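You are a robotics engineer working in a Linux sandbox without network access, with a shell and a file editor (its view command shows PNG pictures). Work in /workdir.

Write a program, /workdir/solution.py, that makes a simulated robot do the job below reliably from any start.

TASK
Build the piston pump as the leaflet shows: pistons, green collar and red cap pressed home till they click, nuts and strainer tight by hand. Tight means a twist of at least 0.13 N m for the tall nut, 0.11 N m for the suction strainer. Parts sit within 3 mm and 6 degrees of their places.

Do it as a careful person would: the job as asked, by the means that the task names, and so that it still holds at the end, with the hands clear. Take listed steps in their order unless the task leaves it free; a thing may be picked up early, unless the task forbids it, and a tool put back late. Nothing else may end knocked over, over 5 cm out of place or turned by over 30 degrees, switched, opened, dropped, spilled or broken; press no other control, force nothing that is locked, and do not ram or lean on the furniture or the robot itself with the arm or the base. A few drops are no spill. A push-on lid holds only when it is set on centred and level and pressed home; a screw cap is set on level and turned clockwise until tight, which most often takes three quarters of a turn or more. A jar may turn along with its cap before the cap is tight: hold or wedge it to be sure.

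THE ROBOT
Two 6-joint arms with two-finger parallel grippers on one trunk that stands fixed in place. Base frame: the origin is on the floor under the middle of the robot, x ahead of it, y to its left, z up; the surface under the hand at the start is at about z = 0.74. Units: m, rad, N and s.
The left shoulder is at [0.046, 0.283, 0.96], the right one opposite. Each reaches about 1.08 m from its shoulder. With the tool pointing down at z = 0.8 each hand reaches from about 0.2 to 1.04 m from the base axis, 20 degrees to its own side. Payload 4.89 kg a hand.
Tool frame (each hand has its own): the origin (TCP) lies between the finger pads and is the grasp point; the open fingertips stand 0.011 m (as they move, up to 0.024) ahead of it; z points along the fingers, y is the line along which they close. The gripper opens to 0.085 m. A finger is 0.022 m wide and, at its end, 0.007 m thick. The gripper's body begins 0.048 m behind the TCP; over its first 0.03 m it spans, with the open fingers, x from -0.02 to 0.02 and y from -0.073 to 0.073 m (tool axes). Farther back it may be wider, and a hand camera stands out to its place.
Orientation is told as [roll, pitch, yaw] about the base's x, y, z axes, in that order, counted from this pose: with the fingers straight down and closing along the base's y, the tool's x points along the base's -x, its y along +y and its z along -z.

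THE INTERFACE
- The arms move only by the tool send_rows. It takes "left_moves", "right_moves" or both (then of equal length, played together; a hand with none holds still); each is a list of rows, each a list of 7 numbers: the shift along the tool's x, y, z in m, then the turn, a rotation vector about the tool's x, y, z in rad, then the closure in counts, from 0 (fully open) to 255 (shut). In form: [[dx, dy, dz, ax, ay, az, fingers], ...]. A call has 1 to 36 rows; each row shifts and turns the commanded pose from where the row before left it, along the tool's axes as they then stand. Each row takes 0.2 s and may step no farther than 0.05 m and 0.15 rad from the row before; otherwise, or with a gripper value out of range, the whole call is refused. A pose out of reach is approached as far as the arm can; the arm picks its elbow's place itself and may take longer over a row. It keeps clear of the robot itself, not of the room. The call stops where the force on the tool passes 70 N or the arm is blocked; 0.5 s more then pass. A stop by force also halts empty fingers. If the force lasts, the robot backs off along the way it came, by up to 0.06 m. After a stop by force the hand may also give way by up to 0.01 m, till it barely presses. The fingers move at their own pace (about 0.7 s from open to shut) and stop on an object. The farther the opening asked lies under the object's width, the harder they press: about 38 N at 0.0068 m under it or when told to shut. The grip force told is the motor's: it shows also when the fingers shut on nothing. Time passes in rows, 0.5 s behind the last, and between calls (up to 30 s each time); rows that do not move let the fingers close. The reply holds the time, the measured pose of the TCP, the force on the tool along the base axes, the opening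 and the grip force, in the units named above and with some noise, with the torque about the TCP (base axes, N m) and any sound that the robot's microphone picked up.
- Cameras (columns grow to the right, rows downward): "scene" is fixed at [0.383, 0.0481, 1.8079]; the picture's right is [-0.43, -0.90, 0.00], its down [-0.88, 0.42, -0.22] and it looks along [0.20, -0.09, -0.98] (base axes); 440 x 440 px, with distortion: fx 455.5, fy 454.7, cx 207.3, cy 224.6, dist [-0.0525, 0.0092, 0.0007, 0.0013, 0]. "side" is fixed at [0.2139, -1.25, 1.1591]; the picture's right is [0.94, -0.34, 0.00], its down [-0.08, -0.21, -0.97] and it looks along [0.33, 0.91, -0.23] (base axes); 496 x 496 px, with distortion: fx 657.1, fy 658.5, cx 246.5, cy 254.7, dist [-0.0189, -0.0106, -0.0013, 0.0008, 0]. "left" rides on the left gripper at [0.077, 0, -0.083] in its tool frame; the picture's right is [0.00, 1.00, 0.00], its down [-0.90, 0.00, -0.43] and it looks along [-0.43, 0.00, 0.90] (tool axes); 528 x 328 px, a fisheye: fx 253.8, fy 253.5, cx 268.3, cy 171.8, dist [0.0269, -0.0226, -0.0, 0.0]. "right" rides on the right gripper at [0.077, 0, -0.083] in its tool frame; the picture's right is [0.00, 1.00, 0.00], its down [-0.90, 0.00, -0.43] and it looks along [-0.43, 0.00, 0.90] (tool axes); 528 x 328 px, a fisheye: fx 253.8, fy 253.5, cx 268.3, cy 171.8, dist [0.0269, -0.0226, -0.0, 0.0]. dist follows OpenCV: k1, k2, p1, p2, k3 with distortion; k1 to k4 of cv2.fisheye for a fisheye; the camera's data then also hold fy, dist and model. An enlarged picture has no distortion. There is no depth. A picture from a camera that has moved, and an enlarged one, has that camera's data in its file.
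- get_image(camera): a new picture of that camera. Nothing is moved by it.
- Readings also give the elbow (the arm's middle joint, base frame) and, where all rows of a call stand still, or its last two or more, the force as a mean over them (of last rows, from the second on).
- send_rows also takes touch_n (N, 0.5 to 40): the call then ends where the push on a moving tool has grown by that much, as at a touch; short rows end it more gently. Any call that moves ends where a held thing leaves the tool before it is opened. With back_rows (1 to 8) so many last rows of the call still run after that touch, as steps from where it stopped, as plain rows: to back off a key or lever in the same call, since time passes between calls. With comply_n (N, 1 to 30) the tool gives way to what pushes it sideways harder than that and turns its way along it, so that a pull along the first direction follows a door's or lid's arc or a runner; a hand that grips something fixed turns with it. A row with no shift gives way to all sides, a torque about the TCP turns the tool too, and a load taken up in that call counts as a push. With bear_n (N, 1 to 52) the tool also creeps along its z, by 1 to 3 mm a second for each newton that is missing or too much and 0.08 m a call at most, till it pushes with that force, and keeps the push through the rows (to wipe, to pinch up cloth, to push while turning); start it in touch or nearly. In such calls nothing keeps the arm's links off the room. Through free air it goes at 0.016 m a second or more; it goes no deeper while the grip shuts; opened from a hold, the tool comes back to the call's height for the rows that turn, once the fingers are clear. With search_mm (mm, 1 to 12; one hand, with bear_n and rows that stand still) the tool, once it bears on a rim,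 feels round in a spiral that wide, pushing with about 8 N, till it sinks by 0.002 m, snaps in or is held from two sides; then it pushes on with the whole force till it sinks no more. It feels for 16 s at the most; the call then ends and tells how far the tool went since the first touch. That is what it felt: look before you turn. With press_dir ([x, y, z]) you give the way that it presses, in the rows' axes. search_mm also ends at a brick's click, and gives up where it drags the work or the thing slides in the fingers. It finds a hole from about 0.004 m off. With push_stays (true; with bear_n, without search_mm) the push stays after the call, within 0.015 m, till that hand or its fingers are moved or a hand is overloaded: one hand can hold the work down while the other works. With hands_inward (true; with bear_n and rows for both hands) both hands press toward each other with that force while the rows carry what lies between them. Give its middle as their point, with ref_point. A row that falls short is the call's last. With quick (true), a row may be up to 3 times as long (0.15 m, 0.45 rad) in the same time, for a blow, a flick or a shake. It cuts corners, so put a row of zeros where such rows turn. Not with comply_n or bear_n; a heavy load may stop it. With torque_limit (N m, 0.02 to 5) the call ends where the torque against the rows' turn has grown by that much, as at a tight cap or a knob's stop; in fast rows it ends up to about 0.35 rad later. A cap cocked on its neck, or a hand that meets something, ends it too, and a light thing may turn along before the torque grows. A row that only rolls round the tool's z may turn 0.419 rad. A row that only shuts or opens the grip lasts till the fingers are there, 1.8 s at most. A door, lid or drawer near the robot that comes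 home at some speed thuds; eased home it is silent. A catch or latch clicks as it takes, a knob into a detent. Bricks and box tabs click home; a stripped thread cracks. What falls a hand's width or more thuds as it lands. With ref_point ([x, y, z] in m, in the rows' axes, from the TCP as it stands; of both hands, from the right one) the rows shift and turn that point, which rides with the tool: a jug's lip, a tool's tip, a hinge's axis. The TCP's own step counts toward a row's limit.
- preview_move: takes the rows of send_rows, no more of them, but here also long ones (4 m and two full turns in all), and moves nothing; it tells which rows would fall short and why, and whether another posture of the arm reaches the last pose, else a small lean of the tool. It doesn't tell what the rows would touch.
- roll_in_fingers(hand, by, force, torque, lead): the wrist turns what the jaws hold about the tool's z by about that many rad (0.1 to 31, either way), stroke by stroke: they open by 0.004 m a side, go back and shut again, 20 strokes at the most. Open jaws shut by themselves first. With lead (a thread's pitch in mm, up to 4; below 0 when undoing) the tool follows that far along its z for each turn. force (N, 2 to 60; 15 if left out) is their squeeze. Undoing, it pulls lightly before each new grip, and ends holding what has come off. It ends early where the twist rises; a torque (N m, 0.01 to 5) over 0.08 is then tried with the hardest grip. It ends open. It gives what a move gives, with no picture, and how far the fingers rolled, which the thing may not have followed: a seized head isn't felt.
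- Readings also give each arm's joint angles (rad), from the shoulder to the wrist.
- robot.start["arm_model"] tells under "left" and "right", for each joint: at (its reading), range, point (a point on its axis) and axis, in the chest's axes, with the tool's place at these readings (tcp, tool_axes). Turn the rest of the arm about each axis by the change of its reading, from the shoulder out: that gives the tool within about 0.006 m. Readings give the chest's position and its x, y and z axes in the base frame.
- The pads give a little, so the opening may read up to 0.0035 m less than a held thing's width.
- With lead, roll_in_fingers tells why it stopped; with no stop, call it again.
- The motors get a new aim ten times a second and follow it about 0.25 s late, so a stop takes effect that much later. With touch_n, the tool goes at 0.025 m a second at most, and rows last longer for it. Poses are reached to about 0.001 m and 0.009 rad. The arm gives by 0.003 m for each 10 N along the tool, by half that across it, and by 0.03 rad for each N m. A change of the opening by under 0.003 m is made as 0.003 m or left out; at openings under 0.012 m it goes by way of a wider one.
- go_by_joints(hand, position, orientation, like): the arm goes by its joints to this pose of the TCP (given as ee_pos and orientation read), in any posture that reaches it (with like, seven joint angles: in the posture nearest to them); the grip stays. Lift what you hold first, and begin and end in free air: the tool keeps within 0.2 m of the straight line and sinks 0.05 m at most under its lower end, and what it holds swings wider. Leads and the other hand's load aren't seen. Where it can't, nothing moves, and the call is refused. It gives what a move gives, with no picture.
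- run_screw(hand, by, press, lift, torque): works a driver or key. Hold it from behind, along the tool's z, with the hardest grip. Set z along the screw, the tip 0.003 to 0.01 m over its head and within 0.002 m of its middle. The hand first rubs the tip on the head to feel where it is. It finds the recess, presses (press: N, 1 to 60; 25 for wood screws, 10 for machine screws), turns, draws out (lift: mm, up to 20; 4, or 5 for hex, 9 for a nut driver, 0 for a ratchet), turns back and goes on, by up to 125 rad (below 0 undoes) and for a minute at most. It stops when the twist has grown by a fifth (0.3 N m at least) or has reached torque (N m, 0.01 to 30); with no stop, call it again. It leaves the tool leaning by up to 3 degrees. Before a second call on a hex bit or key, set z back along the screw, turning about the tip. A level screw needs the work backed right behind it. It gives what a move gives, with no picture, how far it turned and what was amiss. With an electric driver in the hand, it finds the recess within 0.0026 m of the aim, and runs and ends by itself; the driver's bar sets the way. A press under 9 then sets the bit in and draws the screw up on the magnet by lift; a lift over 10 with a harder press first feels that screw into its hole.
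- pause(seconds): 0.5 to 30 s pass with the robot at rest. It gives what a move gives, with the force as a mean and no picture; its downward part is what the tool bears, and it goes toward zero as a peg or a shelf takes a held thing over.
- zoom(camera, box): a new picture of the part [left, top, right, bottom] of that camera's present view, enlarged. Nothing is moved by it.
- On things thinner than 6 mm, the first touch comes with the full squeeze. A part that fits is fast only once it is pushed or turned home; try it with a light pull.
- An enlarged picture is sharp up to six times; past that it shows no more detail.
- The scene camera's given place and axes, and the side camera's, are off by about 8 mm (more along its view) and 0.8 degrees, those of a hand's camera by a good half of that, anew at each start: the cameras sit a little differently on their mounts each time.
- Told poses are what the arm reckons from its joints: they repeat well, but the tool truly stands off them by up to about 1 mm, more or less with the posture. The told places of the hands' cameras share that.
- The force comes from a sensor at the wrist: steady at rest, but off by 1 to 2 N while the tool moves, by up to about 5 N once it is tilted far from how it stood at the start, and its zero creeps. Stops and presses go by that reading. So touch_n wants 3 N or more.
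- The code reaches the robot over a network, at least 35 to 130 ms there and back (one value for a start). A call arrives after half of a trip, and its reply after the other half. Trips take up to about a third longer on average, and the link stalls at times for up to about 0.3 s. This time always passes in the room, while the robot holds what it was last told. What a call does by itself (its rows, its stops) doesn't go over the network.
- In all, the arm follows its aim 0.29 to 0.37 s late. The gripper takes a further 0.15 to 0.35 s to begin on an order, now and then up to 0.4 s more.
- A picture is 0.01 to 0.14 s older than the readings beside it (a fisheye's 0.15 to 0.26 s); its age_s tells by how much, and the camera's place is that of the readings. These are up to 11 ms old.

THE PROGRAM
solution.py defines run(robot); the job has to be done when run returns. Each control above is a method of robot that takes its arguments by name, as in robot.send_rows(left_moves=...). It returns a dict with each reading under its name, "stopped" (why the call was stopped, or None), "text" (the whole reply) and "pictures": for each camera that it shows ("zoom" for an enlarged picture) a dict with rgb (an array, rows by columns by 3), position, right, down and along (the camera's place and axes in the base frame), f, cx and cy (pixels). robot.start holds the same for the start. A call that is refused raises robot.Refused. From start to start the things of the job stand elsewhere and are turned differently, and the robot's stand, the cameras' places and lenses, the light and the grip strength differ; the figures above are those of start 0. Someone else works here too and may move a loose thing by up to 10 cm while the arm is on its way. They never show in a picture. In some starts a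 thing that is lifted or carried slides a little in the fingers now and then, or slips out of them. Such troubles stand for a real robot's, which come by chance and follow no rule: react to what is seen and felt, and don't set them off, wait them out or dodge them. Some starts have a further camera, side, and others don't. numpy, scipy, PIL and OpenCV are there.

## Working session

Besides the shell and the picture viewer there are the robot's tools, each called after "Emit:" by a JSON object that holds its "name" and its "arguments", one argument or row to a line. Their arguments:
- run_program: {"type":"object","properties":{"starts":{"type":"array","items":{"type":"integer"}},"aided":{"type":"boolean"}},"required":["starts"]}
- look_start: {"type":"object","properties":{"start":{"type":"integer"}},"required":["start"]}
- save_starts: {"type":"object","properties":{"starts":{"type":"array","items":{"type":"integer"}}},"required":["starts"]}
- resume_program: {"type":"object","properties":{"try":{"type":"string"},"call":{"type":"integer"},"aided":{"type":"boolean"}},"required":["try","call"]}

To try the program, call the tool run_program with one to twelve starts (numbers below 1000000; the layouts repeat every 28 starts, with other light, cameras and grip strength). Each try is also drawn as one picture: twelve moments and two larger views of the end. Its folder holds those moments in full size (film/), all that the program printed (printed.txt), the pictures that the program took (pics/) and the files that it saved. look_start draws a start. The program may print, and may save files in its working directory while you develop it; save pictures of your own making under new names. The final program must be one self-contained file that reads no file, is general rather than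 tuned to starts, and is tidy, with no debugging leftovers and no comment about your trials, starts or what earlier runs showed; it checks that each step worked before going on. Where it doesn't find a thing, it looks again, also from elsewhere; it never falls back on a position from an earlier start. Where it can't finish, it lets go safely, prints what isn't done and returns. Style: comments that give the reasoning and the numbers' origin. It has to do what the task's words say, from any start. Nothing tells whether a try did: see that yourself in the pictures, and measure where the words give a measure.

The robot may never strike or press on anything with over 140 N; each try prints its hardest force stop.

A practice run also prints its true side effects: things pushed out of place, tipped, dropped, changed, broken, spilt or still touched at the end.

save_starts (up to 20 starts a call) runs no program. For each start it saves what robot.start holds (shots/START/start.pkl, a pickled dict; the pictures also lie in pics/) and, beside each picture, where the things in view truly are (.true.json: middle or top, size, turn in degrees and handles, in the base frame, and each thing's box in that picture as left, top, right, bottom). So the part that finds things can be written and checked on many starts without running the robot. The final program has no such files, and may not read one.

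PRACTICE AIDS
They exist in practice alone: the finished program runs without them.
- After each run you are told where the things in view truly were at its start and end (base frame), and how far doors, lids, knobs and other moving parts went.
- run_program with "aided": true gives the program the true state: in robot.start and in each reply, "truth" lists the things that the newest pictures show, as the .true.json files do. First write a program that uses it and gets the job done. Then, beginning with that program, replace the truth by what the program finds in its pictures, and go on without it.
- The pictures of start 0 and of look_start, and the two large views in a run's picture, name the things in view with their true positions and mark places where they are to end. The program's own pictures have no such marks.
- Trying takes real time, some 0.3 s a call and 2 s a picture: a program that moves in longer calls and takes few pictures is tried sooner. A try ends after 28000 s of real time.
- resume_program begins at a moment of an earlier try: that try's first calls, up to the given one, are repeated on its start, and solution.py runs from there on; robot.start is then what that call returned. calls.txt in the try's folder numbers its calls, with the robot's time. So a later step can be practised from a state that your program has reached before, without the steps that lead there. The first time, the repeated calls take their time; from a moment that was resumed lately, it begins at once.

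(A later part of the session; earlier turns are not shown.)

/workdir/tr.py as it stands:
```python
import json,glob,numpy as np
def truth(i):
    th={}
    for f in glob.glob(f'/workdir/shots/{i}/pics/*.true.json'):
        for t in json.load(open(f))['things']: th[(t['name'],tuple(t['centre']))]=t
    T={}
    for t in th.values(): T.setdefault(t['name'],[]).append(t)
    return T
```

```bash
cd /workdir && cat src/i_job.py
```

```text
# ------------------------------------------------------------------------------------ the assembly

class Job(Fetcher):
    PITCH = 1.5 / (2 * np.pi)                    # of the threads, in mm a radian
    STROKE = 300 * DEG                           # five flats of a nut, and within the wrist's range
    SEATED = 0.3                                 # N m: more than a part takes while it still turns

    def __init__(self, robot):
        super().__init__(robot)
        # Besides a step that fails and a call that is refused: a fit that breaks down on a poor picture.
        self.mishaps = Trouble, robot.Refused, ValueError, cv2.error
        self.steps = leaflet()
        self.screwed = {}                        # for each step on a thread: hand, grip, flats' yaw, turn so far

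    # ---- putting in

    def measure(self, hand):
        """Looks whether the part still sits in the fingers as it was picked, and corrects the grip if not."""
        grip, kind = hand.load, hand.load.kind
        view = hand.look(apply(hand.pose @ inverse(grip.frame), kind.middle), max(2.6 * kind.radius, 1.4 * kind.height, 50) + 12)
        held = slid(view, kind, inverse(grip.frame))
        if held is not None:
            grip.frame = inverse(held)

    def insert(self, hand, step):
        """Carries the part to its guide and slides it in. Returns how far it stayed short of its place."""
        way = hand.housing[:3, :3] @ step.way
        # The cam bearing has to pass over the shaft's end before it gets to the cam.
        start = -way * (step.entry + 3 + 26 * (step.kind is CAM_BEARING))
        self.travel(hand, shifted(self.placing(hand, step, hand.load), start + UP * (25 if step.kind is PISTON else 5)))
        for _ in range(3):
            if step.kind is not PISTON:          # of which the fingers show too little
                self.measure(hand)
            goal = self.placing(hand, step, hand.load)
            hand.settle(shifted(goal, start))
            # A part that is 1 mm off pushes back with 7 N on its chamfer; the collar is a close fit besides.
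            proud = hand.feel(shifted(goal, -way * step.drop), touch=14 if step.kind is COLLAR else 7) + step.drop
            if step.torque and proud < step.entry and self.start_thread(hand, step):
                return proud
            if not step.torque and abs(proud - step.entry) < 2.5:
                hand.grope(way)
                proud = (origin(goal) - origin(hand.pose)) @ way
            if not step.torque and proud < step.entry - 2.5:
                return proud
            hand.move(shifted(goal, start))
        raise Trouble(f"the {step.kind.name} does not go into its place")

    def tamping(self, hand, step):
        """The hand's pose when its fingertips bear on a part that is home."""
        place = hand.housing @ step.place
        if step.kind is PISTON:                  # with the side of the shut fingers, leaning clear of the studs
            return place @ pose(pitch=-90 * DEG) @ pose((-9.5, 0, -5), 0, -5 * DEG) @ pose(UP * tip_depth(0))
        high = step.top + tip_depth(step.straddle) + 1            # the tips touch 1 mm before their measured depth
        return pose(apply(place, UP * high), yaw_of(hand.aim) * (step.kind is not RING))

    def tamp(self, hand, step, proud, force):
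        """Pushes a part home with the fingertips, for friction alone bears less than a click takes. Returns
        how far they then feel it short of its place."""
        home, way = self.tamping(hand, step), hand.housing[:3, :3] @ step.way
        before = shifted(home, -way * (max(proud, 0) + 4))
        hand.move(shifted(before, UP * 18 * (step.kind is PISTON)))
        hand.open_to(step.straddle)
        if step.kind is PISTON and hand.feel(before, step=3) > 3:
            raise Trouble("the fingers found no room behind the piston")
        beyond = 3 + force / 2                   # the arm gives by up to half a millimetre a newton
        proud = hand.feel(shifted(home, way * beyond), touch=force) - beyond
        hand.move(before)
        return proud

    def seat(self, hand, step, proud):
        """It is home if it is felt at its depth, and, where it is to click, has been heard to."""
        for harder in (0, 8):
            proud = self.tamp(hand, step, proud, step.force + harder)
            if -4.5 < proud < 2 and (not step.click or "snap" in hand.sounds or harder):
                return
        raise Trouble(f"the {step.kind.name} is {proud:.0f} mm short of its place")

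    # ---- screwing on

    def start_thread(self, hand, step):
        """Gives the part a first stroke about its own axis, lightly pressed on. Returns whether it then
        stands a light pull."""
        axis, first = hand.housing @ step.place, shifted(hand.aim, -UP * 1.2)
        turns = np.linspace(0, self.STROKE - 12 * DEG, 7)[1:]
        before = hand.twist(hand.pose)
        hand.send([row for turn in turns for row in
                   hand.rows_to(axis @ pose(-UP * self.PITCH * turn, -turn) @ inverse(axis) @ first, 2)], torque_limit=0.15)
        turned = before - hand.twist(hand.pose)
        if hand.feel(shifted(hand.aim, UP * 7), touch=6) < 3:
            return False
        low = hand.pose[2, 3] - axis[2, 3] + self.PITCH * turned
        self.screwed[step] = Thread(hand, hand.load, yaw_of(hand.pose), low, turned)
        hand.load = None
        return True

    def wound_back(self, step):
        """The pose in which the hand takes the part by its flats with the wrist wound far back."""
        thread = self.screwed[step]
        hand = thread.hand
        frame = pose(apply(hand.housing @ step.place, UP * (thread.height - self.PITCH * thread.turned)), thread.yaw)
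        return frame @ pose(yaw=(hand.WOUND - hand.twist(frame)) // (60 * DEG) * 60 * DEG)

    def stroke(self, step, angle, pace, **options):
        thread = self.screwed[step]
        turned = thread.hand.turn(min(angle, thread.hand.twist(thread.hand.aim) + thread.hand.WOUND), pace, **options)
        thread.turned, thread.yaw = thread.turned + turned, yaw_of(thread.hand.pose)
        return turned

    def regrip(self, step, opening):
        """Opens, winds back, and closes to this opening."""
        thread = self.screwed[step]
        hand, goal = thread.hand, self.wound_back(step)
        hand.send(hand.finger_rows(thread.grip.width + 9) + hand.spin_rows(hand.twist(goal) - hand.twist(hand.aim))
                  + hand.rows_to(goal, 5) + [hand.row()] + hand.finger_rows(opening))

    def run_down(self, step):
        """Spins the part down with a light grip, to just short of its seat: the ring rests on three tubes
        between the studs, and would tip under one nut that is down before the others."""
        thread, stalls = self.screwed[step], 0
        while thread.turned < step.run - 1.8 and stalls < 3:
            self.regrip(step, thread.grip.width - 3)
            stalls += self.stroke(step, min(self.STROKE, step.run - 1.5 - thread.turned), 0.41, torque_limit=0.15) < 0.7
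        if thread.turned < step.run - 7:
            thread.hand.unscrew()
            thread.hand.load = self.screwed.pop(step).grip
            raise Trouble(f"the {step.kind.name} binds on its thread")
        self.leave(step)

    def leave(self, step):
        thread = self.screwed[step]
        thread.hand.load = thread.grip
        thread.hand.let_go()

    def tighten(self, step):
        """Turns the part with the hardest grip till it stops at its seat. Returns how far it went.
        Over the last 30 degrees the twist builds up to about 0.2 N m; at the seat it jumps."""
        thread = self.screwed[step]
        hand, before = thread.hand, thread.turned
        self.use(hand)
        hand.open_to(thread.grip.width + 9)
        self.travel(hand, shifted(self.wound_back(step), UP * thread.grip.rise()))
        if hand.feel(self.wound_back(step), step=3) > 1.5:
            raise Trouble(f"the fingers met something on their way to the {step.kind.name}")
        slack = hand.torque
        hand.open_to(0)
        for _ in range(12):
            for _ in range(20):                  # in small steps, since the reading is steady only at rest
                self.stroke(step, 2 * DEG, 1)
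                # A nut that stands still may pry a weak grip open first. The sensor is good to 0.04 N m.
                pried = hand.opening > thread.grip.width + 1.2
                if hand.torque - slack > (step.torque + 0.08 if pried else self.SEATED):
                    self.leave(step)
                    return thread.turned - before
                if hand.torque - slack < 0.1 and thread.turned - before > 0.1:
                    break
            if hand.twist(hand.aim) < 0.5 - hand.WOUND:
                self.regrip(step, 0)
            self.stroke(step, 2, 0.03, torque_limit=0.1)
        self.leave(step)
        raise Trouble(f"the {step.kind.name} does not get tight")

    def tighten_all(self, steps):
        """In rounds, since the ring rocks: till none of them turns any more."""
        for _ in range(5):
            if max([self.tighten(step) for step in steps]) < 0.2 or len(steps) == 1:
                return
        raise Trouble(f"the {steps[0].kind.name}s do not stay tight")

    # ---- the steps, and what to do when one goes wrong

    def fit(self, step):
        if step not in self.screwed:
            hand = self.fetch(step)
            hand.sounds = ""
            proud = self.insert(hand, step)
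            if not step.torque:
                hand.let_go()
                return self.seat(hand, step, proud)
            self.run_down(step)
        alike = [other for other in self.screwed if other.kind is step.kind]
        if len(alike) == step.kind.count:
            self.tighten_all(alike[::-1])

    def clear_hand(self):
        """Backs the hand in use out of where it is, and puts down what it may still hold."""
        hand = self.active
        grip, hand.load = hand.load, None
        if grip:
            hand.send([hand.row()] * 3)          # empty fingers now shut
            hand.load = Grip(grip.kind, hand.opening, grip.frame) if hand.opening > 3 else None
        if hand.clear is not None and length(origin(hand.clear) - origin(hand.pose)) < 70:
            hand.move(hand.clear)
        if hand.load:
            for rest in self.rests_for(hand, hand.load, origin(hand.pose)):
                return self.put_down(hand, rest)

    def on_its_guide(self, hand, step):
        """How far a part that has been left in its place is seen short of it; None if it is not there."""
        view = self.oversee(hand)
        kind, place, way = step.kind, hand.housing @ step.place, hand.housing[:3, :3] @ step.way
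        others = self.solids(hand.housing)
        turns = np.arange(0, kind.period, 6 * DEG) if step.yaw is not None and kind.period else [0]
        shifts = np.vstack([grid(1, 0.5) - way * proud for proud in np.arange(-2, step.entry + 1)])
        results = scan(view, kind.look(place).shape, [place @ pose(yaw=turn) for turn in turns], shifts, 0.6, others)
        found = weightiest(fits_of(view, kind, results[:2], [0.3, 0.3, 2, 0.02, 0.02, 0.05], others))
        return (origin(place) - origin(found.frame)) @ way if found and found.quality > LIKELY else None

    def recover(self, step):
        """Takes stock after a mishap. Returns whether the step could be finished as things were left."""
        hand, where = self.active, origin(self.active.pose)
        self.clear_hand()
        if step in self.screwed or step.kind not in self.missing():
            return False
        if length((where - origin(self.housing))[:2]) < 90 and not step.torque:
            proud = self.on_its_guide(hand, step)
            if proud is not None:
                hand.open_to(step.straddle)
                self.travel(hand, shifted(self.tamping(hand, step), UP * (proud + 30)))
                self.seat(hand, step, proud)
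                return True
        self.search(step.kind, where)
        return False

    def persist(self, action, mend):
        for attempt in range(10):
            try:
                return attempt and mend() or action()
            except self.mishaps as trouble:
                print(f"Attempt {attempt + 1}: {trouble}.")
                last = trouble
        raise Hopeless(str(last))

    def review(self):
        """Notes where the pump now stands and what it looks like."""
        self.oversee(self.active)
        self.album[0, 0] = self.overlook((0, 0), self.active)

    def steps_left(self):
        return [step for step in self.steps if step not in self.fitted]

    def build(self):
        self.persist(self.calibrate, self.clear_hand)
        self.persist(self.take_stock, self.clear_hand)
        for step in self.steps_left():
            self.persist(lambda: self.fit(step), lambda: self.recover(step))
            self.fitted.append(step)
            self.persist(self.review, self.clear_hand)

    def finish(self):
        self.clear_hand()
        for hand in sorted(self.hands, key=lambda hand: hand is not self.active):
            self.rest(hand)


class Thread:
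    """A part on its thread: the hand and grip that turn it, the yaw of its flats, how high over its place
    the hand held it when it caught, and how far it has been turned since."""

    def __init__(self, hand, grip, yaw, height, turned):
        self.hand, self.grip, self.yaw, self.height, self.turned = hand, grip, yaw, height, turned


def run(robot):
    job = Job(robot)
    for part in (job.build, job.finish):
        try:
            part()
        except (Hopeless, *job.mishaps) as trouble:
            print(f"Given up: {trouble}.")
    left = [step.kind.name for step in job.steps_left()]
    print("Not done: " + ", ".join(left) + "." if left else "The pump is built.")
```

```bash
cd /workdir && cat src/h_fetch.py; ls runs | tail -5
```

```text
# ------------------------------------------------------------------------------- fetching a part

class Fetcher(Bench):
    def placing(self, hand, step, grip):
        """The hand's pose that puts the part, so held, in its place."""
        place, turn = hand.housing @ step.place, yaw_of(grip.frame)
        if step.torque:                          # with the wrist wound back for a first stroke
            place = pose(origin(place), hand.WOUND - 10 * DEG - hand.twist(pose(origin(place))) - turn)
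        elif step.yaw is not None:
            place = pose(origin(place), yaw_of(hand.housing) + step.yaw - turn)
        return place @ grip.frame

    def picks(self, thing, holds):
        """Of these holds, the ways to pick a part up as (strain, hand, grip), the easiest first."""
        obstacles = self.around(thing.middle, without=thing.rack or thing)
        ways = [(self.strain(hand, thing.frame @ grip.frame, grip.width + 2 * self.GAP, obstacles)
                 + (hand is not self.active) + grip.fault, hand, grip) for hand in self.hands for grip in holds]
        return sorted([way for way in ways if way[0] < np.inf], key=lambda way: way[0])

    def direct(self, thing, step):
        """The easiest (strain, hand, grip) that takes the part straight to its place, or None."""
        ways = [(strain + self.strain(hand, shifted(self.placing(hand, step, grip), UP * step.entry)) + 10 * abs(grip.frame[1, 2]), hand, grip)
                for strain, hand, grip in self.picks(thing, ready_grips(thing))]
        return min([way for way in ways if way[0] < np.inf], key=lambda way: way[0], default=None)

    def solid_around(self, thing):
        """A test of which points lie in the bench or in one of this thing's neighbours."""
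        near = [(shape, inverse(where)) for shape, where in self.solids(self.housing, thing.rack or thing)
                if length(origin(where) - thing.middle) < 180]
        return lambda points: sum(shape.contains(apply(into, points)) for shape, into in near) + (points[..., 2] < self.housing[2, 3]) > 0

    def relays(self, thing):
        """The ways to pick a part up in order to put it down again: (quarter turns then left, hand, grip), best first."""
        picks = self.picks(thing, any_grips(thing, self.solid_around(thing)))
        return sorted([(round(thing.kind.quarter_turns(grip.attitude())), hand, grip) for _, hand, grip in picks], key=lambda way: way[0])

    def rests_for(self, hand, grip, near, without=None):
        """Poses on the free mat in which the hand can put the part down, the nearest first."""
        room, attitude = cKDTree(self.obstacles(without)[:, :2]).query(self.bare[:, :2])[0], grip.attitude()
        spots = self.bare[room > grip.kind.radius + 30, :2]
        for spot in sorted(spots, key=lambda spot: length(spot - near[:2])):
            rests = [pose((*spot, hand.housing[2, 3]), turn) @ attitude for turn in span(np.pi, 30 * DEG)[1:]]
            rest = min(rests, key=lambda rest: self.strain(hand, rest @ grip.frame))
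            if self.strain(hand, rest @ grip.frame) < np.inf:
                if self.strain(hand, rest @ grip.frame, grip.width + 7, self.around(origin(rest), without)) < np.inf:
                    yield rest

    def plan(self, thing, step):
        """The hand and grip to pick a part with, and where to put it down first if it cannot go straight to its
        place: because it lies askew or on something, or is out of reach of the hand that gets to the pump."""
        way = thing.level is not None and self.direct(thing, step)
        if way:
            return *way[1:], None
        relays = self.relays(thing)
        for left in (0, 1, 2):
            for _, hand, grip in [way for way in relays if way[0] == left][:6]:
                for rest in islice(self.rests_for(hand, grip, thing.middle, thing), 12 if left else None):
                    moved = Thing(thing.kind, rest)
                    if any(way[0] < left for way in self.relays(moved)) if left else self.direct(moved, step):
                        return hand, grip, rest
        # Out into the open, however it comes to lie there. On the flat, dragging does better than a poor hold.
        for short in () if thing.kind is RING or thing.rack else (0, 3, 6, 9, 12) if thing.level is None else (0,):
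            for _, hand, grip in self.picks(thing, snatches(thing, self.solid_around(thing), short))[:20]:
                for rest in self.rests_for(hand, grip, thing.middle, thing):
                    return hand, grip, rest
        return None, None, None

    def grasp(self, hand, thing, grip):
        """Lowers the open fingers round a part and closes them."""
        kind, pick = thing.kind, thing.frame @ grip.frame
        before = pick @ pose(UP * grip.rise())
        hand.open_to(grip.width + 2 * self.GAP)
        self.travel(hand, before)
        hand.settle(before)
        self.loose, self.vain = [other for other in self.loose if other is not thing], []
        if kind is not PISTON and thing.level is not None:        # of these too much may now be hidden
            view = hand.look(thing.middle, max(85, 2.6 * kind.radius))
            look = kind.look(thing.frame)
            scores, count = edge_scores(view, look.shape, thing.frame, grid(1.4, 0.7), 0.7)
            if count and scores.max() < 0.3 * look.clarity:
                raise Trouble(f"the {kind.name} is no longer where it was")
        if hand.feel(pick, step=3) > 1.5:
            tips = [(0, side * (hand.opening / 2 + 4), -tip_depth(hand.opening)) for side in (-1, 1)]
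            self.snags = np.vstack([self.snags, apply(hand.pose, tips)])
            raise Trouble(f"the fingers met something on their way to the {kind.name}")
        # The hand has arrived a little off, which counts except across the pads: they centre the part.
        miss = inverse(pick) @ hand.pose
        hand.load = Grip(kind, grip.width, grip.frame @ shifted(miss, (0, -miss[1, 3], 0)))
        slot = {y for y in self.slots if thing.rack and np.allclose(thing.rack.frame @ SLOTS[y], thing.frame)}
        self.slots -= slot
        hand.open_to(0)
        if slot:
            if hand.feel(shifted(hand.aim, -17 * thing.frame[:3, 2]), touch=10, step=3) > 3:
                hand.let_go()
                self.slots |= slot
                raise Trouble("the piston did not come out of the rack")
            hand.clear = hand.aim

    def put_down(self, hand, rest):
        kind, goal = hand.load.kind, rest @ hand.load.frame
        self.travel(hand, shifted(goal, UP * 20))
        hand.feel(shifted(goal, -UP * 10), step=3)
        self.loose.append(Thing(kind, rest))
        hand.let_go()

    def drag(self, thing):
        """Draws a part that leaves the fingers no room out into the open, the shut fingertips lightly on its top."""
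        self.snags = np.zeros((0, 3))
        points, obstacles = thing.outline, self.around(thing.middle, without=thing)
        top = points[points[:, 2] > points[:, 2].max() - 1].mean(axis=0) + UP * tip_depth(0)
        walls, mat = cKDTree(obstacles[obstacles[:, 2] > points[:, 2].min() + 2, :2]), cKDTree(self.bare[:, :2])

        def openness(way):
            gaps = [walls.query((points + way * share)[:, :2])[0].min() for share in (0.2, 0.5, 1, 1.5)]
            return np.minimum(gaps, 25).sum() - mat.query((thing.middle + way)[:2])[0] / 5
        for way in sorted(loop(25, 0, 24), key=openness)[:11:-1]:
            starts = [pose(top + way * share, yaw) for share in (0.1, 0.25) for yaw in span(90 * DEG, 15 * DEG)]
            strain, hand, start = min([(sum(self.strain(hand, shifted(start, way * share), 0, obstacles) for share in (0, 0.5, 1)), hand, start)
                                       for hand in self.hands for start in starts], key=lambda choice: choice[0])
            if strain < np.inf and not thing.rack:
                break
        else:
            raise Trouble(f"the fingers have no way to get at the {thing.kind.name}")
        self.use(hand)
        hand.open_to(0)
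        self.travel(hand, shifted(start, UP * 6))
        self.loose.remove(thing)
        hand.feel(shifted(start, -UP * 4), touch=3, step=0.8)
        hand.feel(shifted(hand.aim, -UP * 1.5), touch=15)         # which presses with some 5 N
        hand.feel(shifted(hand.aim, way), touch=15, step=2)
        hand.move(shifted(hand.aim, UP * 30))
        self.search(thing.kind, thing.middle + way)

    def fetch(self, step):
        """Finds a part for this step and picks it up; returns the hand that holds it."""
        kind, seen, searches = step.kind, None, 0
        for _ in range(20):
            while not self.known(kind) and searches < 2:
                self.vain, searches = [], searches + 1
                self.search(kind, origin(self.active.pose))
            if not self.known(kind):
                break
            # A stray is taken first, for it may be in the way.
            thing = max(self.known(kind), key=lambda thing: (thing.level is None, thing.quality > LIKELY, -(self.direct(thing, step) or [99])[0]))
            hand, grip, rest = self.plan(thing, step)
            looker, target = hand or self.nearest_hand(pose(thing.middle)), thing.rack or thing
            if seen != (looker, target) and thing.level is not None:      # a hand goes by its own camera
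                seen = looker, target
                if not self.inspect(looker, target, yaw_of(thing.frame @ grip.frame) if grip else 0):
                    self.search(kind, thing.middle)
            elif hand is None:
                self.drag(thing)
            else:
                self.use(hand)
                self.grasp(hand, thing, grip)
                if rest is None:
                    return hand
                self.put_down(hand, rest)
                seen = None
        raise Hopeless(f"no {kind.name} was found")
041_start36
042_start36
043_start36
044_start42
044_start43
```

```bash
cd /workdir && for r in runs/044_start42 runs/044_start43; do echo == $r; grep -n "Attempt\|Given up" $r/printed.txt | cut -c1-260 | tail -22; done; cat ed.py; grep -n "LIKELY =\|LIKELY," src/*.py | head
```

```text
== runs/044_start42
1:Attempt 1: test drop.
4:Attempt 1: test drop.
7:Attempt 1: test drop.
8:Attempt 2: the sprung piston is not in the fingers as it should be.
9:Attempt 3: the sprung piston is not in the fingers as it should be.
12:Attempt 1: test drop.
== runs/044_start43
7:Attempt 1: test drop.
9:Attempt 1: test drop.
10:Attempt 2: test drop.
12:Attempt 1: test drop.
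13:Attempt 2: the left arm did not get where it was sent: out of reach.
14:Attempt 3: the left arm did not get where it was sent: out of reach.
15:Attempt 4: the left arm did not get where it was sent: out of reach.
16:Attempt 5: the left arm did not get where it was sent: out of reach.
17:Attempt 6: the left arm did not get where it was sent: out of reach.
18:Attempt 7: the left arm did not get where it was sent: out of reach.
19:Attempt 8: the left arm did not get where it was sent: out of reach.
20:Attempt 9: the left arm did not get where it was sent: out of reach.
21:Attempt 10: the left arm did not get where it was sent: out of reach.
23:Given up: the left arm did not get where it was sent: out of reach.
24:Given up: the left arm did not get where it was sent: out of reach.
def _p(f): return f if f.startswith('/') else '/workdir/src/'+f+('' if f.endswith('.py') else '.py')
def sub(f,a,b,n=1):
    f=_p(f); s=open(f).read(); assert s.count(a)==n,(f,a,s.count(a)); open(f,'w').write(s.replace(a,b))
def between(f,a,b,new):
    f=_p(f); s=open(f).read(); i=s.index(a); j=s.index(b,i+1); open(f,'w').write(s[:i]+new+s[j:])
src/d_finding.py:9:FAINT, LIKELY, SURE = 0.35, 0.58, 0.8
src/h_fetch.py:145:            thing = max(self.known(kind), key=lambda thing: (thing.level is None, thing.quality > LIKELY, -(self.direct(thing, step) or [99])[0]))
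```

```bash
cd /workdir && grep -n "out of reach" runs/044_start43/log.txt | head -3; n=$(grep -n "out of reach" runs/044_start43/log.txt | head -1 | cut -d: -f1); sed -n "$((n-14)),$((n+12))p" runs/044_start43/log.txt | cut -c1-330; cat build.py; cat t17.py | head -40
```

```text
642:480  left=36 c=255 | t857 at[180.5  79.7 142.4 -37.    7.1  10.2] err[ 25.5 -21.4  94.4] F[-0.1  0.2 -0.6] Tq[-0.01 -0.01 -0.01] w33.7 f36.3 || left hand out of reach, approached as far as the arm can: row 25 (row 25: joint 3 at its end (1 is at the shoulder); short by 0.0 m and 0.087 rad) EXTRA [('left hand out of reach, approached as far as the arm can', 'row 25 (row 25: joint 3 at its end (1 is at the shoulder); short by 0.0 m and 0.087 rad)')]
643:481  left=20 c=255 | t858 at[179.5  80.8 141.8 -36.5   7.3   9.7] err[ 24.5 -20.3  93.8] F[ 0.   0.4 -0.7] Tq[-0.04 -0.01  0.  ] w33.7 f36.7 || left hand out of reach, approached as far as the arm can: row 1 (row 1: joint 3 at its end (1 is at the shoulder); short by 0.001 m and 0.07 rad) EXTRA [('left hand out of reach, approached as far as the arm can', 'row 1 (row 1: joint 3 at its end (1 is at the shoulder); short by 0.001 m and 0.07 rad)')]
644:PRINT Attempt 2: the left arm did not get where it was sent: out of reach.
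469  left=23 c=0 | t833 at[128.8 107.4 164.7  -0.1  15.4  -0.2] err[-0.7 -1.4 -0.5] F[-1.   0.1 -0.7] Tq[-0.02 -0.1   0.02] w85.1 f0.1 || 
470 pause seconds=0.5 || 
471 zoom camera=left box=[173, 200, 261, 288] EXTRA [('5.14 times; it has an f, cx and cy of its own', '')]
   fit@471 suction strainer q 0.87 in housing [203.9  37.5  16.7   0.   90.  -91.3] tilt 90
   <plan> ('suction strainer', 'left', array([-96.61, -26.97,  16.88]), array([ 146.6 ,   86.42,   -0.  , -104.96,   -0.  ,    0.  ]))
472  left=1 c=131 | t837 at[129.  107.6 164.8  -0.1  15.4  -0.2] err[-0.3 -0.9 -0.3] F[-1.1 -0.2 -0.7] Tq[ 0.01 -0.13  0.02] w41.3 f0.1 || 
473  left=32 c=131 | t844 at[190.7  80.5  61.3 -96.6 -27.1  17. ] err[-0.2 -1.3  0. ] F[ 1.7 -0.8 -2.3] Tq[-0.08  0.17  0.  ] w41.3 f0.1 || 
474  left=1 c=131 | t845 at[190.7  80.6  61.4 -96.6 -27.1  17. ] err[-0.2 -1.2  0.1] F[ 1.9 -0.5 -2.8] Tq[-0.14  0.17 -0.04] w41.3 f0.1 || 
475  left=1 c=131 | t846 at[190.6  81.6  61.7 -96.6 -27.1  17. ] err[-0.3 -0.2  0.4] F[ 2.4 -0.9 -2.9] Tq[-0.09  0.21 -0.06] w41.3 f0.1 || 
476 pause seconds=0.5 || 
477 zoom camera=left box=[194, 117, 327, 249] EXTRA [('3.77 times; it has an f, cx and cy of its own', '')]
478  left=11 touch_n=5.0 c=131 | t850 at[197.9  65.4  32.8 -96.4 -26.7  16.6] err[-0.7 -1.4 -0.9] F[ 1.8 -0.5 -2.4] Tq[-0.1   0.15 -0.04] w41.3 f0.1 || 
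479  left=1 c=255 | t852 at[197.9  65.4  33.  -96.4 -26.7  16.7] err[-0.7 -1.4 -0.7] F[ 1.9 -0.6 -2. ] Tq[-0.12  0.13 -0.03] w33.7 f36.7 || 
   <grasp> ('suction strainer', array([  16.92,    0.1 ,  -28.04, -150.38,   58.88,   25.87]))
480  left=36 c=255 | t857 at[180.5  79.7 142.4 -37.    7.1  10.2] err[ 25.5 -21.4  94.4] F[-0.1  0.2 -0.6] Tq[-0.01 -0.01 -0.01] w33.7 f36.3 || left hand out of reach, approached as far as the arm can: row 25 (row 25: joint 3 at its end (1 is at the shoulder); short by 0.0 m and 0.087 rad) EXTRA [('left hand out of reach, approa
481  left=20 c=255 | t858 at[179.5  80.8 141.8 -36.5   7.3   9.7] err[ 24.5 -20.3  93.8] F[ 0.   0.4 -0.7] Tq[-0.04 -0.01  0.  ] w33.7 f36.7 || left hand out of reach, approached as far as the arm can: row 1 (row 1: joint 3 at its end (1 is at the shoulder); short by 0.001 m and 0.07 rad) EXTRA [('left hand out of reach, approac
PRINT Attempt 2: the left arm did not get where it was sent: out of reach.
482  left=3 c=255 | t860 at[179.5  80.7 142.5 -36.5   7.3   9.7] err[ 0.  -0.1  0.7] F[-0.2  0.4 -0.2] Tq[-0.06 -0.03 -0.01] w33.7 f37.2 || 
483  left=35 c=255 | t862 at[168.9  87.4 143.5 -31.5   9.2   9.3] err[ 13.8 -13.7  95.5] F[ 0.   0.3 -0.2] Tq[-0.02  0.    0.  ] w33.7 f37.1 || left hand out of reach, approached as far as the arm can: row 8 (row 8: joint 3 at its end (1 is at the shoulder); short by 0.001 m and 0.052 rad) EXTRA [('left hand out of reach, approa
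PRINT Attempt 3: the left arm did not get where it was sent: out of reach.
484  left=3 c=255 | t863 at[169.1  87.2 143.4 -31.6   9.1   9.3] err[ 0.2 -0.2 -0.1] F[ 0.   0.1 -0.6] Tq[ 0.    0.   -0.01] w33.7 f37.0 || 
485  left=33 c=255 | t865 at[160.6  93.5 142.3 -27.3  10.8   8.6] err[ 5.5 -7.6 94.3] F[-0.2 -0.1 -0.8] Tq[ 0.04 -0.03  0.  ] w33.7 f36.4 || left hand out of reach, approached as far as the arm can: row 7 (row 7: joint 3 at its end (1 is at the shoulder); short by 0.001 m and 0.052 rad) EXTRA [('left hand out of reach, approache
PRINT Attempt 4: the left arm did not get where it was sent: out of reach.
486  left=3 c=255 | t867 at[160.6  93.5 142.5 -27.4  10.8   8.6] err[0.  0.  0.2] F[-0.5 -0.1 -0.5] Tq[ 0.04 -0.07 -0.02] w33.7 f37.0 || 
487  left=32 c=255 | t869 at[151.5  98.9 142.3 -22.8  12.6   7.8] err[-3.6 -2.2 94.3] F[-0.6  0.3 -0.4] Tq[-0.03 -0.08 -0.02] w33.7 f36.7 || left hand out of reach, approached as far as the arm can: row 7 (row 7: joint 3 at its end (1 is at the shoulder); short by 0.001 m and 0.052 rad) EXTRA [('left hand out of reach, approache
PRINT Attempt 5: the left arm did not get where it was sent: out of reach.
488  left=3 c=255 | t870 at[151.6  98.9 142.6 -22.8  12.6   7.8] err[0.1 0.  0.3] F[-0.8  0.2 -0.5] Tq[-0.01 -0.13 -0.02] w33.7 f37.0 || 
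#!/usr/bin/env python3
"""build.py final | build.py STOP [run_dir checkpoint] [+extra.py]"""
import sys,glob,pickle,base64,zlib
src=''.join(open(f).read() for f in sorted(glob.glob('/workdir/src/[a-z]_*.py')))
args=[a for a in sys.argv[1:] if not a.startswith('+')]; extra=''.join(open(a[1:]).read() for a in sys.argv[1:] if a.startswith('+'))
if args[0]!='final':
    state=None
    if len(args)>1:
        raw=open(f'/workdir/runs/{args[1]}/state{int(args[2]):02d}.pkl','rb').read()
        state=base64.b64encode(zlib.compress(raw)).decode()
        print('resume',args[1],'call',pickle.loads(raw)['n'])
    stub=pickle.load(open('/workdir/shots/0/start.pkl','rb')); stub['pictures']={k:{**v,'rgb':v['rgb']*0} for k,v in stub['pictures'].items() if k in('left','right')}
    src+=f'\nSTUB={base64.b64encode(zlib.compress(pickle.dumps(stub))).decode() if state else None!r}\n'
    src+=f'\nSTOP={int(args[0])}\nSTATE={state!r}\n'+open('/workdir/wrap.py').read()+extra
compile(src,'solution.py','exec'); open('/workdir/solution.py','w').write(src)
from dev import *
from tr import truth
import sys
class R:
    Refused=Exception
    def __init__(s,i): s.start=pickle.load(open(f'shots/{i}/start.pkl','rb'))
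for i in range(28):
    T=truth(i); j=Job(R(i)); t0=time.time()
    P=np.array([p['centre'] for p in T.get('sprung piston',[])])*1e3
    hs=[k for k in T if 'housing' in k]
    if hs: H=np.array(T[hs[0]][0]['centre'])*1e3
    elif len(P)==3: H=P.mean(0)-(102,234,0)
    else: print(i,'no housing',len(P)); continue
    j.housing=pose((H[0],H[1],740)); j.leaflet=pose((H[0]+205,H[1]+50,740),5*DEG) if i==21 else pose((H[0]+235,H[1]-40,740),5*DEG) if i in(9,25) else pose((H[0]+215,H[1],740))
    for h in j.hands: h.housing=j.housing
    j.loose=[Thing(RACK,j.housing@pose((109,234,0)))]
    j.loose.append(Thing(TRAY,j.housing@pose((20.2,-215,0))))
    j.bare=np.array([(x,y,0) for x in range(-200,180,30) for y in range(-600,550,30)])+origin(j.housing)
    for n,ts in T.items():
        if n in NAMED and n!='sprung piston':
            k=NAMED[n]
            for t in ts:
                c=np.array(t['centre'])*1e3; tilt=0 if k is ELEMENT else t['tilt']; tilt=min(tilt,180-tilt)
                f=pose(c,t['yaw']*DEG,tilt*DEG)@pose(-k.middle)
                if k is NUT and 15<tilt<60:
                    d=min((c-np.array([H[0]+20.2-52,H[1]-215+y,0]) for y in(-48,0,48)),key=lambda d:length(d[:2])); a=np.arctan2(d[1],d[0])
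                    f=pose(c,a,tilt*DEG)@pose(-k.middle,t['yaw']*DEG-a)
                j.loose.append(Thing(k,f,level=16*(t['foot_top_z'][0]>.75)))
    out=[]
    for st in leaflet():
        th=j.known(st.kind)
        if th:
            t=max(th,key=lambda t:-(j.direct(t,st) or [99])[0]); h,g,r=j.plan(t,st)
            if h is None: out.append(f'{st.kind.name}:NONE{np.round(t.middle-origin(j.housing))}')
            else:
                room=j.room(t.frame@g.frame,g.width+8,j.around(t.middle,t.rack or t))
                out.append(h.side[0]+(f'({st.kind.name[-6:]} room {room:.0f})' if room<2 else '')+(f'({st.kind.name[-6:]} tilt {tilt_of(t.frame)/DEG:.0f} {np.round(t.middle-origin(j.housing))[:2]}->{np.round(origin(r)-origin(j.housing))[:2]} lean {tilt_of(r@g.frame)/DEG:.0f})' if r is not None else '')); j.active=h
            if t.rack: j.slots={s for s in j.slots if not np.allclose(t.rack.frame@SLOTS[s],t.frame)}
            else: j.loose.remove(t)
        else: out.append('-')
```

```bash
cd /workdir && cat src/d_finding.py
```

```text
# ------------------------------------------------------------------------------- finding things

# Hues as (log red/green, log green/blue), with the housing's deck taken as white.
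HUES = {"grey": (0, 0), "red": (1.4, 0.05), "orange": (0.55, 0.57), "brass": (0.15, 0.5), "green": (-0.85, 0.6),
        "mat": (-0.45, 0.12), "blue": (-0.45, -0.45)}
COLOURS = np.array([*HUES, "dark"])
# Of a fit's quality: true ones reach 0.7 to 0.98, chance ones about 0.5; a faint one is worth a closer look.
FAINT, LIKELY, SURE = 0.35, 0.58, 0.8


def colour_names(colours):
    logs = np.log(np.nan_to_num(colours) + 0.04)
    hues = logs[..., :2] - logs[..., 1:]
    nearest = np.argmin([((hues - hue) ** 2).sum(axis=-1) for hue in HUES.values()], axis=0)
    return COLOURS[np.where((nearest == 0) & (colours[..., 1] < 0.5), -1, nearest)]


class Thing:
    """A part that has been seen. It rests on a surface so high over the bench, or is a stray (level None) that
    lies on other things; rack is what holds it, if any."""

    def __init__(self, kind, frame, quality=1., level=0., rack=None):
        if kind.reversible and tilt_of(frame) > 110 * DEG:
            frame = frame @ upside_down(kind.height)[0]
        self.kind, self.frame, self.quality, self.level, self.rack = kind, frame, quality, level, rack

    @property
    def middle(self):
        return apply(self.frame, self.kind.middle)

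    @property
    def outline(self):
        return apply(self.frame, self.kind.look(self.frame).shape.points)

    @property
    def askew(self):
        return self.kind.quarter_turns(self.frame) > 0.15

    def overlaps(self, other):
        if (self.kind is TRAY) != (other.kind is TRAY):
            return False
        for rack, part in ((self, other), (other, self)):
            if rack.kind is RACK and part.kind is not RACK:
                x, y, _ = apply(inverse(rack.frame), part.middle)
                return -22 + 12 * (part.kind is PISTON) < x < 10 and abs(y) < 70      # its pistons pass for other parts
        return length((self.middle - other.middle)[:2]) < 0.75 * (self.kind.radius + other.kind.radius)


def judge(views, kind, frame, share, others=()):
    """The weight of a fit among its rivals, and the Thing. All attitudes are weighed by the part's fullest
    model; of two with the same outline, the one that also accounts for a hole weighs more."""
    def shown(shape):
        scores, counts = np.array([agreement(view, shape, frame, others) for view in views]).T
        return scores @ counts / max(counts.sum(), 1), counts.sum()
    look, (score, count) = kind.look(frame), shown(kind.side.shape)
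    quality = (share + shown(look.shape)[0]) / 2 / look.clarity
    return (score - FAINT * kind.side.clarity) * np.sqrt(count), Thing(kind, frame, quality)


def weightiest(fits):
    return max(fits, key=lambda fit: fit[0], default=(0, None))[1]


def fits_of(view, kind, results, leeway, others=()):
    """Refines the results of a scan, and judges those that look like the part."""
    fits = []
    for score, frame in results:
        look = kind.look(frame)
        if score > 0.25 * look.clarity:
            share, frame = refine(view, look.shape, frame, leeway, pivot=kind.middle, others=others)
            if view.painted(frame, look.patches) >= 0.5 and view.holds(apply(frame, kind.shape.points), 0).mean() > 0.9:
                fits.append(judge([view], kind, frame, share, others))
    return fits


def locate(view, kind, near, level, reach, fallen=True, others=()):
    """The best match for a part that rests within reach of a point, on a surface so high; or None."""
    spot = np.r_[near[:2], view.housing[2, 3] + level]
    fine = max(1.5 * view.pixel_size(spot), 0.4)
    step, fits = max(fine, 1., kind.radius / 30), []
    for rest, period in kind.rests + kind.falls * fallen:
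        rest, look = shifted(rest, -apply(rest, kind.middle) * [1, 1, 0]), kind.look(rest)
        pace = np.clip(2.2 * step / np.linalg.norm(apply(rest, look.shape.points)[:, :2], axis=1).max(), 4 * DEG, 20 * DEG)
        turns = np.arange(-period / 2, period / 2, pace) if period else [0]
        results = scan(view, look.shape, [pose(spot, turn) @ rest for turn in turns], grid(reach, step), step, others, look.patches)
        # Coarse steps may leave the best on the next of its rings, or its holes beside the true ones.
        about = pose(apply(results[0][1], kind.middle))
        turned = [about @ pose(yaw=turn) @ inverse(about) @ results[0][1] for turn in span(pace / 2 * (period > 0), pace / 6)]
        results = results[:4] + scan(view, look.shape, turned, grid(2, fine), fine, others, look.patches)[:1]
        leans = 0 < tilt_of(rest) < 60 * DEG     # on something, at no set angle
        fits += fits_of(view, kind, results, [2, 2, 1, 0.15, 0.15, 0.3] if leans else [2, 2, 0.3, 0, 0, period / 6], others)
    thing = weightiest(fits)
    return thing and Thing(kind, thing.frame, thing.quality, level)


def attitudes(kind):
    """All the ways in which a part may be turned about its middle, so close that its edges move by 6 mm at most."""
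    step = min(6 / np.linalg.norm(kind.shape.points - kind.middle, axis=1).max(), 18 * DEG)
    steepest = 30 if kind is RING else 105 if kind.reversible else 181
    spins = np.arange(0, kind.period, 90 * DEG if kind is CAMSHAFT else step) if kind.period else [0]
    return [pose(yaw=turn, pitch=tilt) @ pose(yaw=spin) @ pose(-kind.middle) for tilt in np.arange(0, steepest * DEG, step)
            for turn in np.linspace(0, 2 * np.pi, int(2 * np.pi * np.sin(tilt) / step) + 1, endpoint=False) for spin in spins]


def stray(views, kind, low, high, others):
    """The best match in several views for a part in any attitude whose middle is near the line from low to high."""
    def best_shifts(frames, shifts, step, others=()):
        results = []
        for frame in frames:
            shape = kind.look(frame).shape
            scores, counts = zip(*[edge_scores(view, shape, frame, shifts, step, others, 70) for view in views])
            weights = (np.array(counts) @ np.array(scores) / max(sum(counts), 1) - 0.15) * np.sqrt(sum(counts))
            results.append((weights.max(), shifted(frame, shifts[weights.argmax()])))
        return [frame for _, frame in sorted(results, key=lambda result: -result[0])]
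    line = np.linspace(low, high, int(length(high - low) / 3)) - (low + high) / 2
    shifts = (line[:, None] + grid(7 + kind.radius / 4, 2)).reshape(-1, 3)
    rough = best_shifts([shifted(frame, (low + high) / 2) for frame in attitudes(kind)], shifts, 2)
    close = np.vstack([grid(2, 1) + UP * z for z in span(3, 1.5)])
    fits = []
    for frame in best_shifts(rough[:200], close, 1.2, others)[:25]:
        about = frame @ pose(kind.middle)

        def place(x, _=None):
            return about @ nudge(x) @ pose(-kind.middle)
        leeway = [2, 2, 2, 0.2, 0.2, 0.2 * (kind.period > 0)]
        x, share = adjust(views, kind.look(frame).shape, place, leeway, (7, 6, 5, 4, 3, 2, 2), others)
        buried = np.mean(sum(shape.contains(apply(inverse(where) @ place(x), 0.7 * kind.shape.points + 0.3 * kind.middle))
                             for shape, where in others) > 0)
        if buried < 0.15:
            fits.append(judge(views, kind, place(x), share, others))
    thing = weightiest(fits)
    return thing and Thing(kind, thing.frame, thing.quality, None)


def slid(view, kind, held):
    """The pose of a part in the hand, if it is seen to have slid down the pads or swung between them since it
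    was held so; else None. One picture tells little along its line of sight, so no other shift is looked for."""
    hand, middle = view.hand_pose, apply(held, kind.middle)
    play = grid(1.2, 0.6) @ hand[:3, :3].T
    swung = [hand @ pose(middle, pitch=pitch) @ pose(-middle) @ held for pitch in span(21 * DEG, 3 * DEG)]
    down = np.array([(x, y, -z) for x in span(0.5, 0.5) for y in span(1.2, 0.6) for z in np.arange(0, 12, 0.7)])
    kept, moved = scan(view, kind.shape, [hand @ held], play, 0.7), scan(view, kind.shape, swung, down @ hand[:3, :3].T, 0.7)
    # By chance the wider search gains up to 0.05; a slide of 3 mm costs the old pose 0.13 or more.
    return inverse(hand) @ moved[0][1] if moved[0][0] > max(kept[0][0] + 0.12, 0.45) else None


def blobs(view, mask, level):
    """The patches of a mask that lie wholly in the picture: (mask, middle pixel, half size in mm, area)."""
    mask = cv2.morphologyEx(mask.astype(np.uint8), cv2.MORPH_OPEN, np.ones((2, 2)))
    count, labels, stats, _ = cv2.connectedComponentsWithStats(cv2.morphologyEx(mask, cv2.MORPH_CLOSE, np.ones((3, 3))))
    for label, (left, top, width, height, area) in enumerate(stats[1:], 1):
        centre = np.array([left + (width - 1) / 2, top + (height - 1) / 2])
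        scale = view.pixel_size(view.on_level(centre, level))
        if area * scale ** 2 > 40 and min(left, top, mask.shape[1] - left - width, mask.shape[0] - top - height) > 0:
            yield labels == label, centre, max(width, height) * scale / 2, area * scale ** 2


def covered(view, things):
    """The mask of these things, each given by points on it."""
    mask = np.zeros(view.rgb.shape[:2], np.uint8)
    for points in things:
        cv2.fillConvexPoly(mask, cv2.convexHull(view.project(points).round().astype(np.int32)), 1)
    return mask


def arrivals(view, before, kind, known):
    """The pixels where a picture shows something of this part's size that an earlier one from the same place
    did not, apart from the known things; the largest first."""
    pixels = np.dstack(np.indices(view.rgb.shape[:2])[::-1]).astype(float)
    pixels = before.project(view.on_level(pixels, view.housing[2, 3] + DECK / 2)).astype(np.float32)
    old, box = cv2.remap(before.smooth, pixels, None, cv2.INTER_LINEAR, borderMode=cv2.BORDER_REPLICATE), np.ones((3, 3))
    old *= np.median((view.smooth + 1) / (old + 1), axis=(0, 1))  # the exposure differs
    # An edge may have moved by a pixel; grain and soft shadows change less than this.
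    new = (np.maximum(view.smooth - cv2.dilate(old, box), cv2.erode(old, box) - view.smooth) > 10 + 0.07 * old).any(axis=2)
    new &= (view.tint("blue mat") == 0) & (cv2.dilate(covered(view, known), np.ones((5, 5))) == 0)
    patches = blobs(view, cv2.morphologyEx(np.uint8(new), cv2.MORPH_CLOSE, np.ones((7, 7))), view.housing[2, 3])
    return [centre for _, centre, _, area in sorted(patches, key=lambda patch: -patch[3]) if area > 0.6 * kind.radius ** 2]


def things_in(view, kinds, known, fallen):
    """The matches for these kinds of parts in a picture, apart from the known things."""
    bench, blue, mask = view.housing[2, 3], view.tint("blue"), np.uint8(view.tint("blue mat") == 0)
    # No part is 60 mm wide both ways. What is, is the leaflet or the bench beyond the mat, which a part may touch.
    size = 2 * int(30 / view.scale) + 1
    taken = cv2.morphologyEx(mask, cv2.MORPH_OPEN, np.ones((size, size)))
    mask[cv2.dilate(taken | covered(view, known), np.ones((3, 3))) > 0] = 0
    found = []
    for blob, centre, size, area in blobs(view, mask, bench):
        around = cv2.dilate(blob.astype(np.uint8), np.ones((9, 9))).astype(bool) & ~blob
        level = TRAY_TOP * (blue[around].mean() > 0.6)
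        for kind in sorted([kind for kind in kinds if kind not in (RACK, TRAY)], key=lambda kind: abs(size - kind.radius)):
            amount = area * view.tint(kind.colours)[blob].mean()
            if 0.6 * kind.radius < size < 110 and amount > 0.25 * kind.radius ** 2:
                spot = view.on_level(centre, bench + level + 0.6 * kind.height)
                found.append(locate(view, kind, spot, level, max(size - kind.radius, 0) + 7, fallen))
                if found[-1] and found[-1].quality > SURE and size < 1.4 * kind.radius:
                    break                        # this part is all there is to the patch
    for _, centre, size, area in blobs(view, blue, bench):
        kind = RACK if area < 12000 else TRAY                     # they cover some 6000 and 23000 square mm
        if kind in kinds and 50 < size < 130:
            found.append(locate(view, kind, view.on_level(centre, bench + 15), 0, 20))
    return [thing for thing in found if thing]


def free_mat(view):
    """Points on the bench, 3 mm or so apart, that have 25 mm of bare mat on all sides."""
    size = 2 * int(25 / view.scale) + 1
    mask = cv2.medianBlur(view.tint("mat").astype(np.uint8), 7)   # scratches and specks don't count
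    rows, columns = np.nonzero(cv2.erode(mask, np.ones((size, size)), borderValue=0)[::4, ::4])
    return view.on_level(4. * np.c_[columns, rows], view.housing[2, 3])


def distinct(things):
    """Of things that claim the same place, the one that fits best."""
    kept = []
    for thing in sorted(things, key=lambda thing: -thing.quality):
        if not any(thing.overlaps(other) for other in kept):
            kept.append(thing)
    return kept


def find_housing(view, bench):
    """Its rim first, then its turn. None if it is not in the picture."""
    rim = Shape(4.).circle(70.5, DECK).circle(22, DECK).circle(11.15, SEAT - 0.7).drum([(71, 15), (71, DECK - 1)], bore=21, outline=False)
    middle = view.on_level(np.array(view.rgb.shape[1::-1]) / 2, bench)
    score, frame = scan(view, rim, [pose(middle)], grid(300, 2.5), 2.5)[0]
    turned = scan(view, HOUSING, [frame @ pose(yaw=yaw) for yaw in span(np.pi, 4 * DEG)], grid(6, 2), 2, most=300)
    return turned[0][1] if score > 0.5 and turned[0][0] > 0.35 else None


def find_leaflet(view, near):
    """By its foot, with paper behind it and mat before it. None if it is not in the picture."""
    row = np.array([(0, y, 0) for y in span(CARD_HALF - 10, 20)])
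    patches = [(row + (15 * CARD_LEAN, 0, 15), "grey dark"), (row - (12, 0, 0), "mat")]
    results = scan(view, CARD, [pose(near, turn) for turn in span(24 * DEG, 2 * DEG)], grid(170, 5), 5, patches=patches)
    return results[0][1] if results[0][0] > FAINT else None


def calibrate(views, housing):
    """The error of a camera's mount and the housing's pose, such that all views of it agree; with the
    share of its edges that they then show."""
    def place(x, view):
        view.correct(nudge(x[:6]))
        return shifted(housing, x[6:9]) @ pose(yaw=x[9])

    def misfit(x):
        return np.concatenate([(view.project(apply(place(x * leeway, view), marks)) - pixels).ravel()
                               for view, pixels in zip(views, seen)] + [3 * x])
    marks, seen, leeway = HOUSING.points[::10], [], np.array([5, 5, 8, 0.01, 0.01, 0.01, 20, 20, 20, 0.05])
    for view in views:                           # each view by itself gives a first answer
        frames = [shifted(housing, UP * dz) @ pose(yaw=yaw) for dz in span(15, 3) for yaw in span(3 * DEG, 1.5 * DEG)]
        frame = scan(view, HOUSING, frames, grid(24, 1.5), 1.5, most=250)[0][1]
        seen.append(view.project(apply(refine(view, HOUSING, frame, [3, 3, 3, 0.02, 0.02, 0.02])[1], marks)))
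    first = least_squares(misfit, np.zeros(10), loss="soft_l1").x * leeway
    x, share = adjust(views, HOUSING, lambda x, view: place(first + x, view), leeway, (3, 2, 2, 2))
    return nudge((first + x)[:6]), place(first + x, views[0]), share
```

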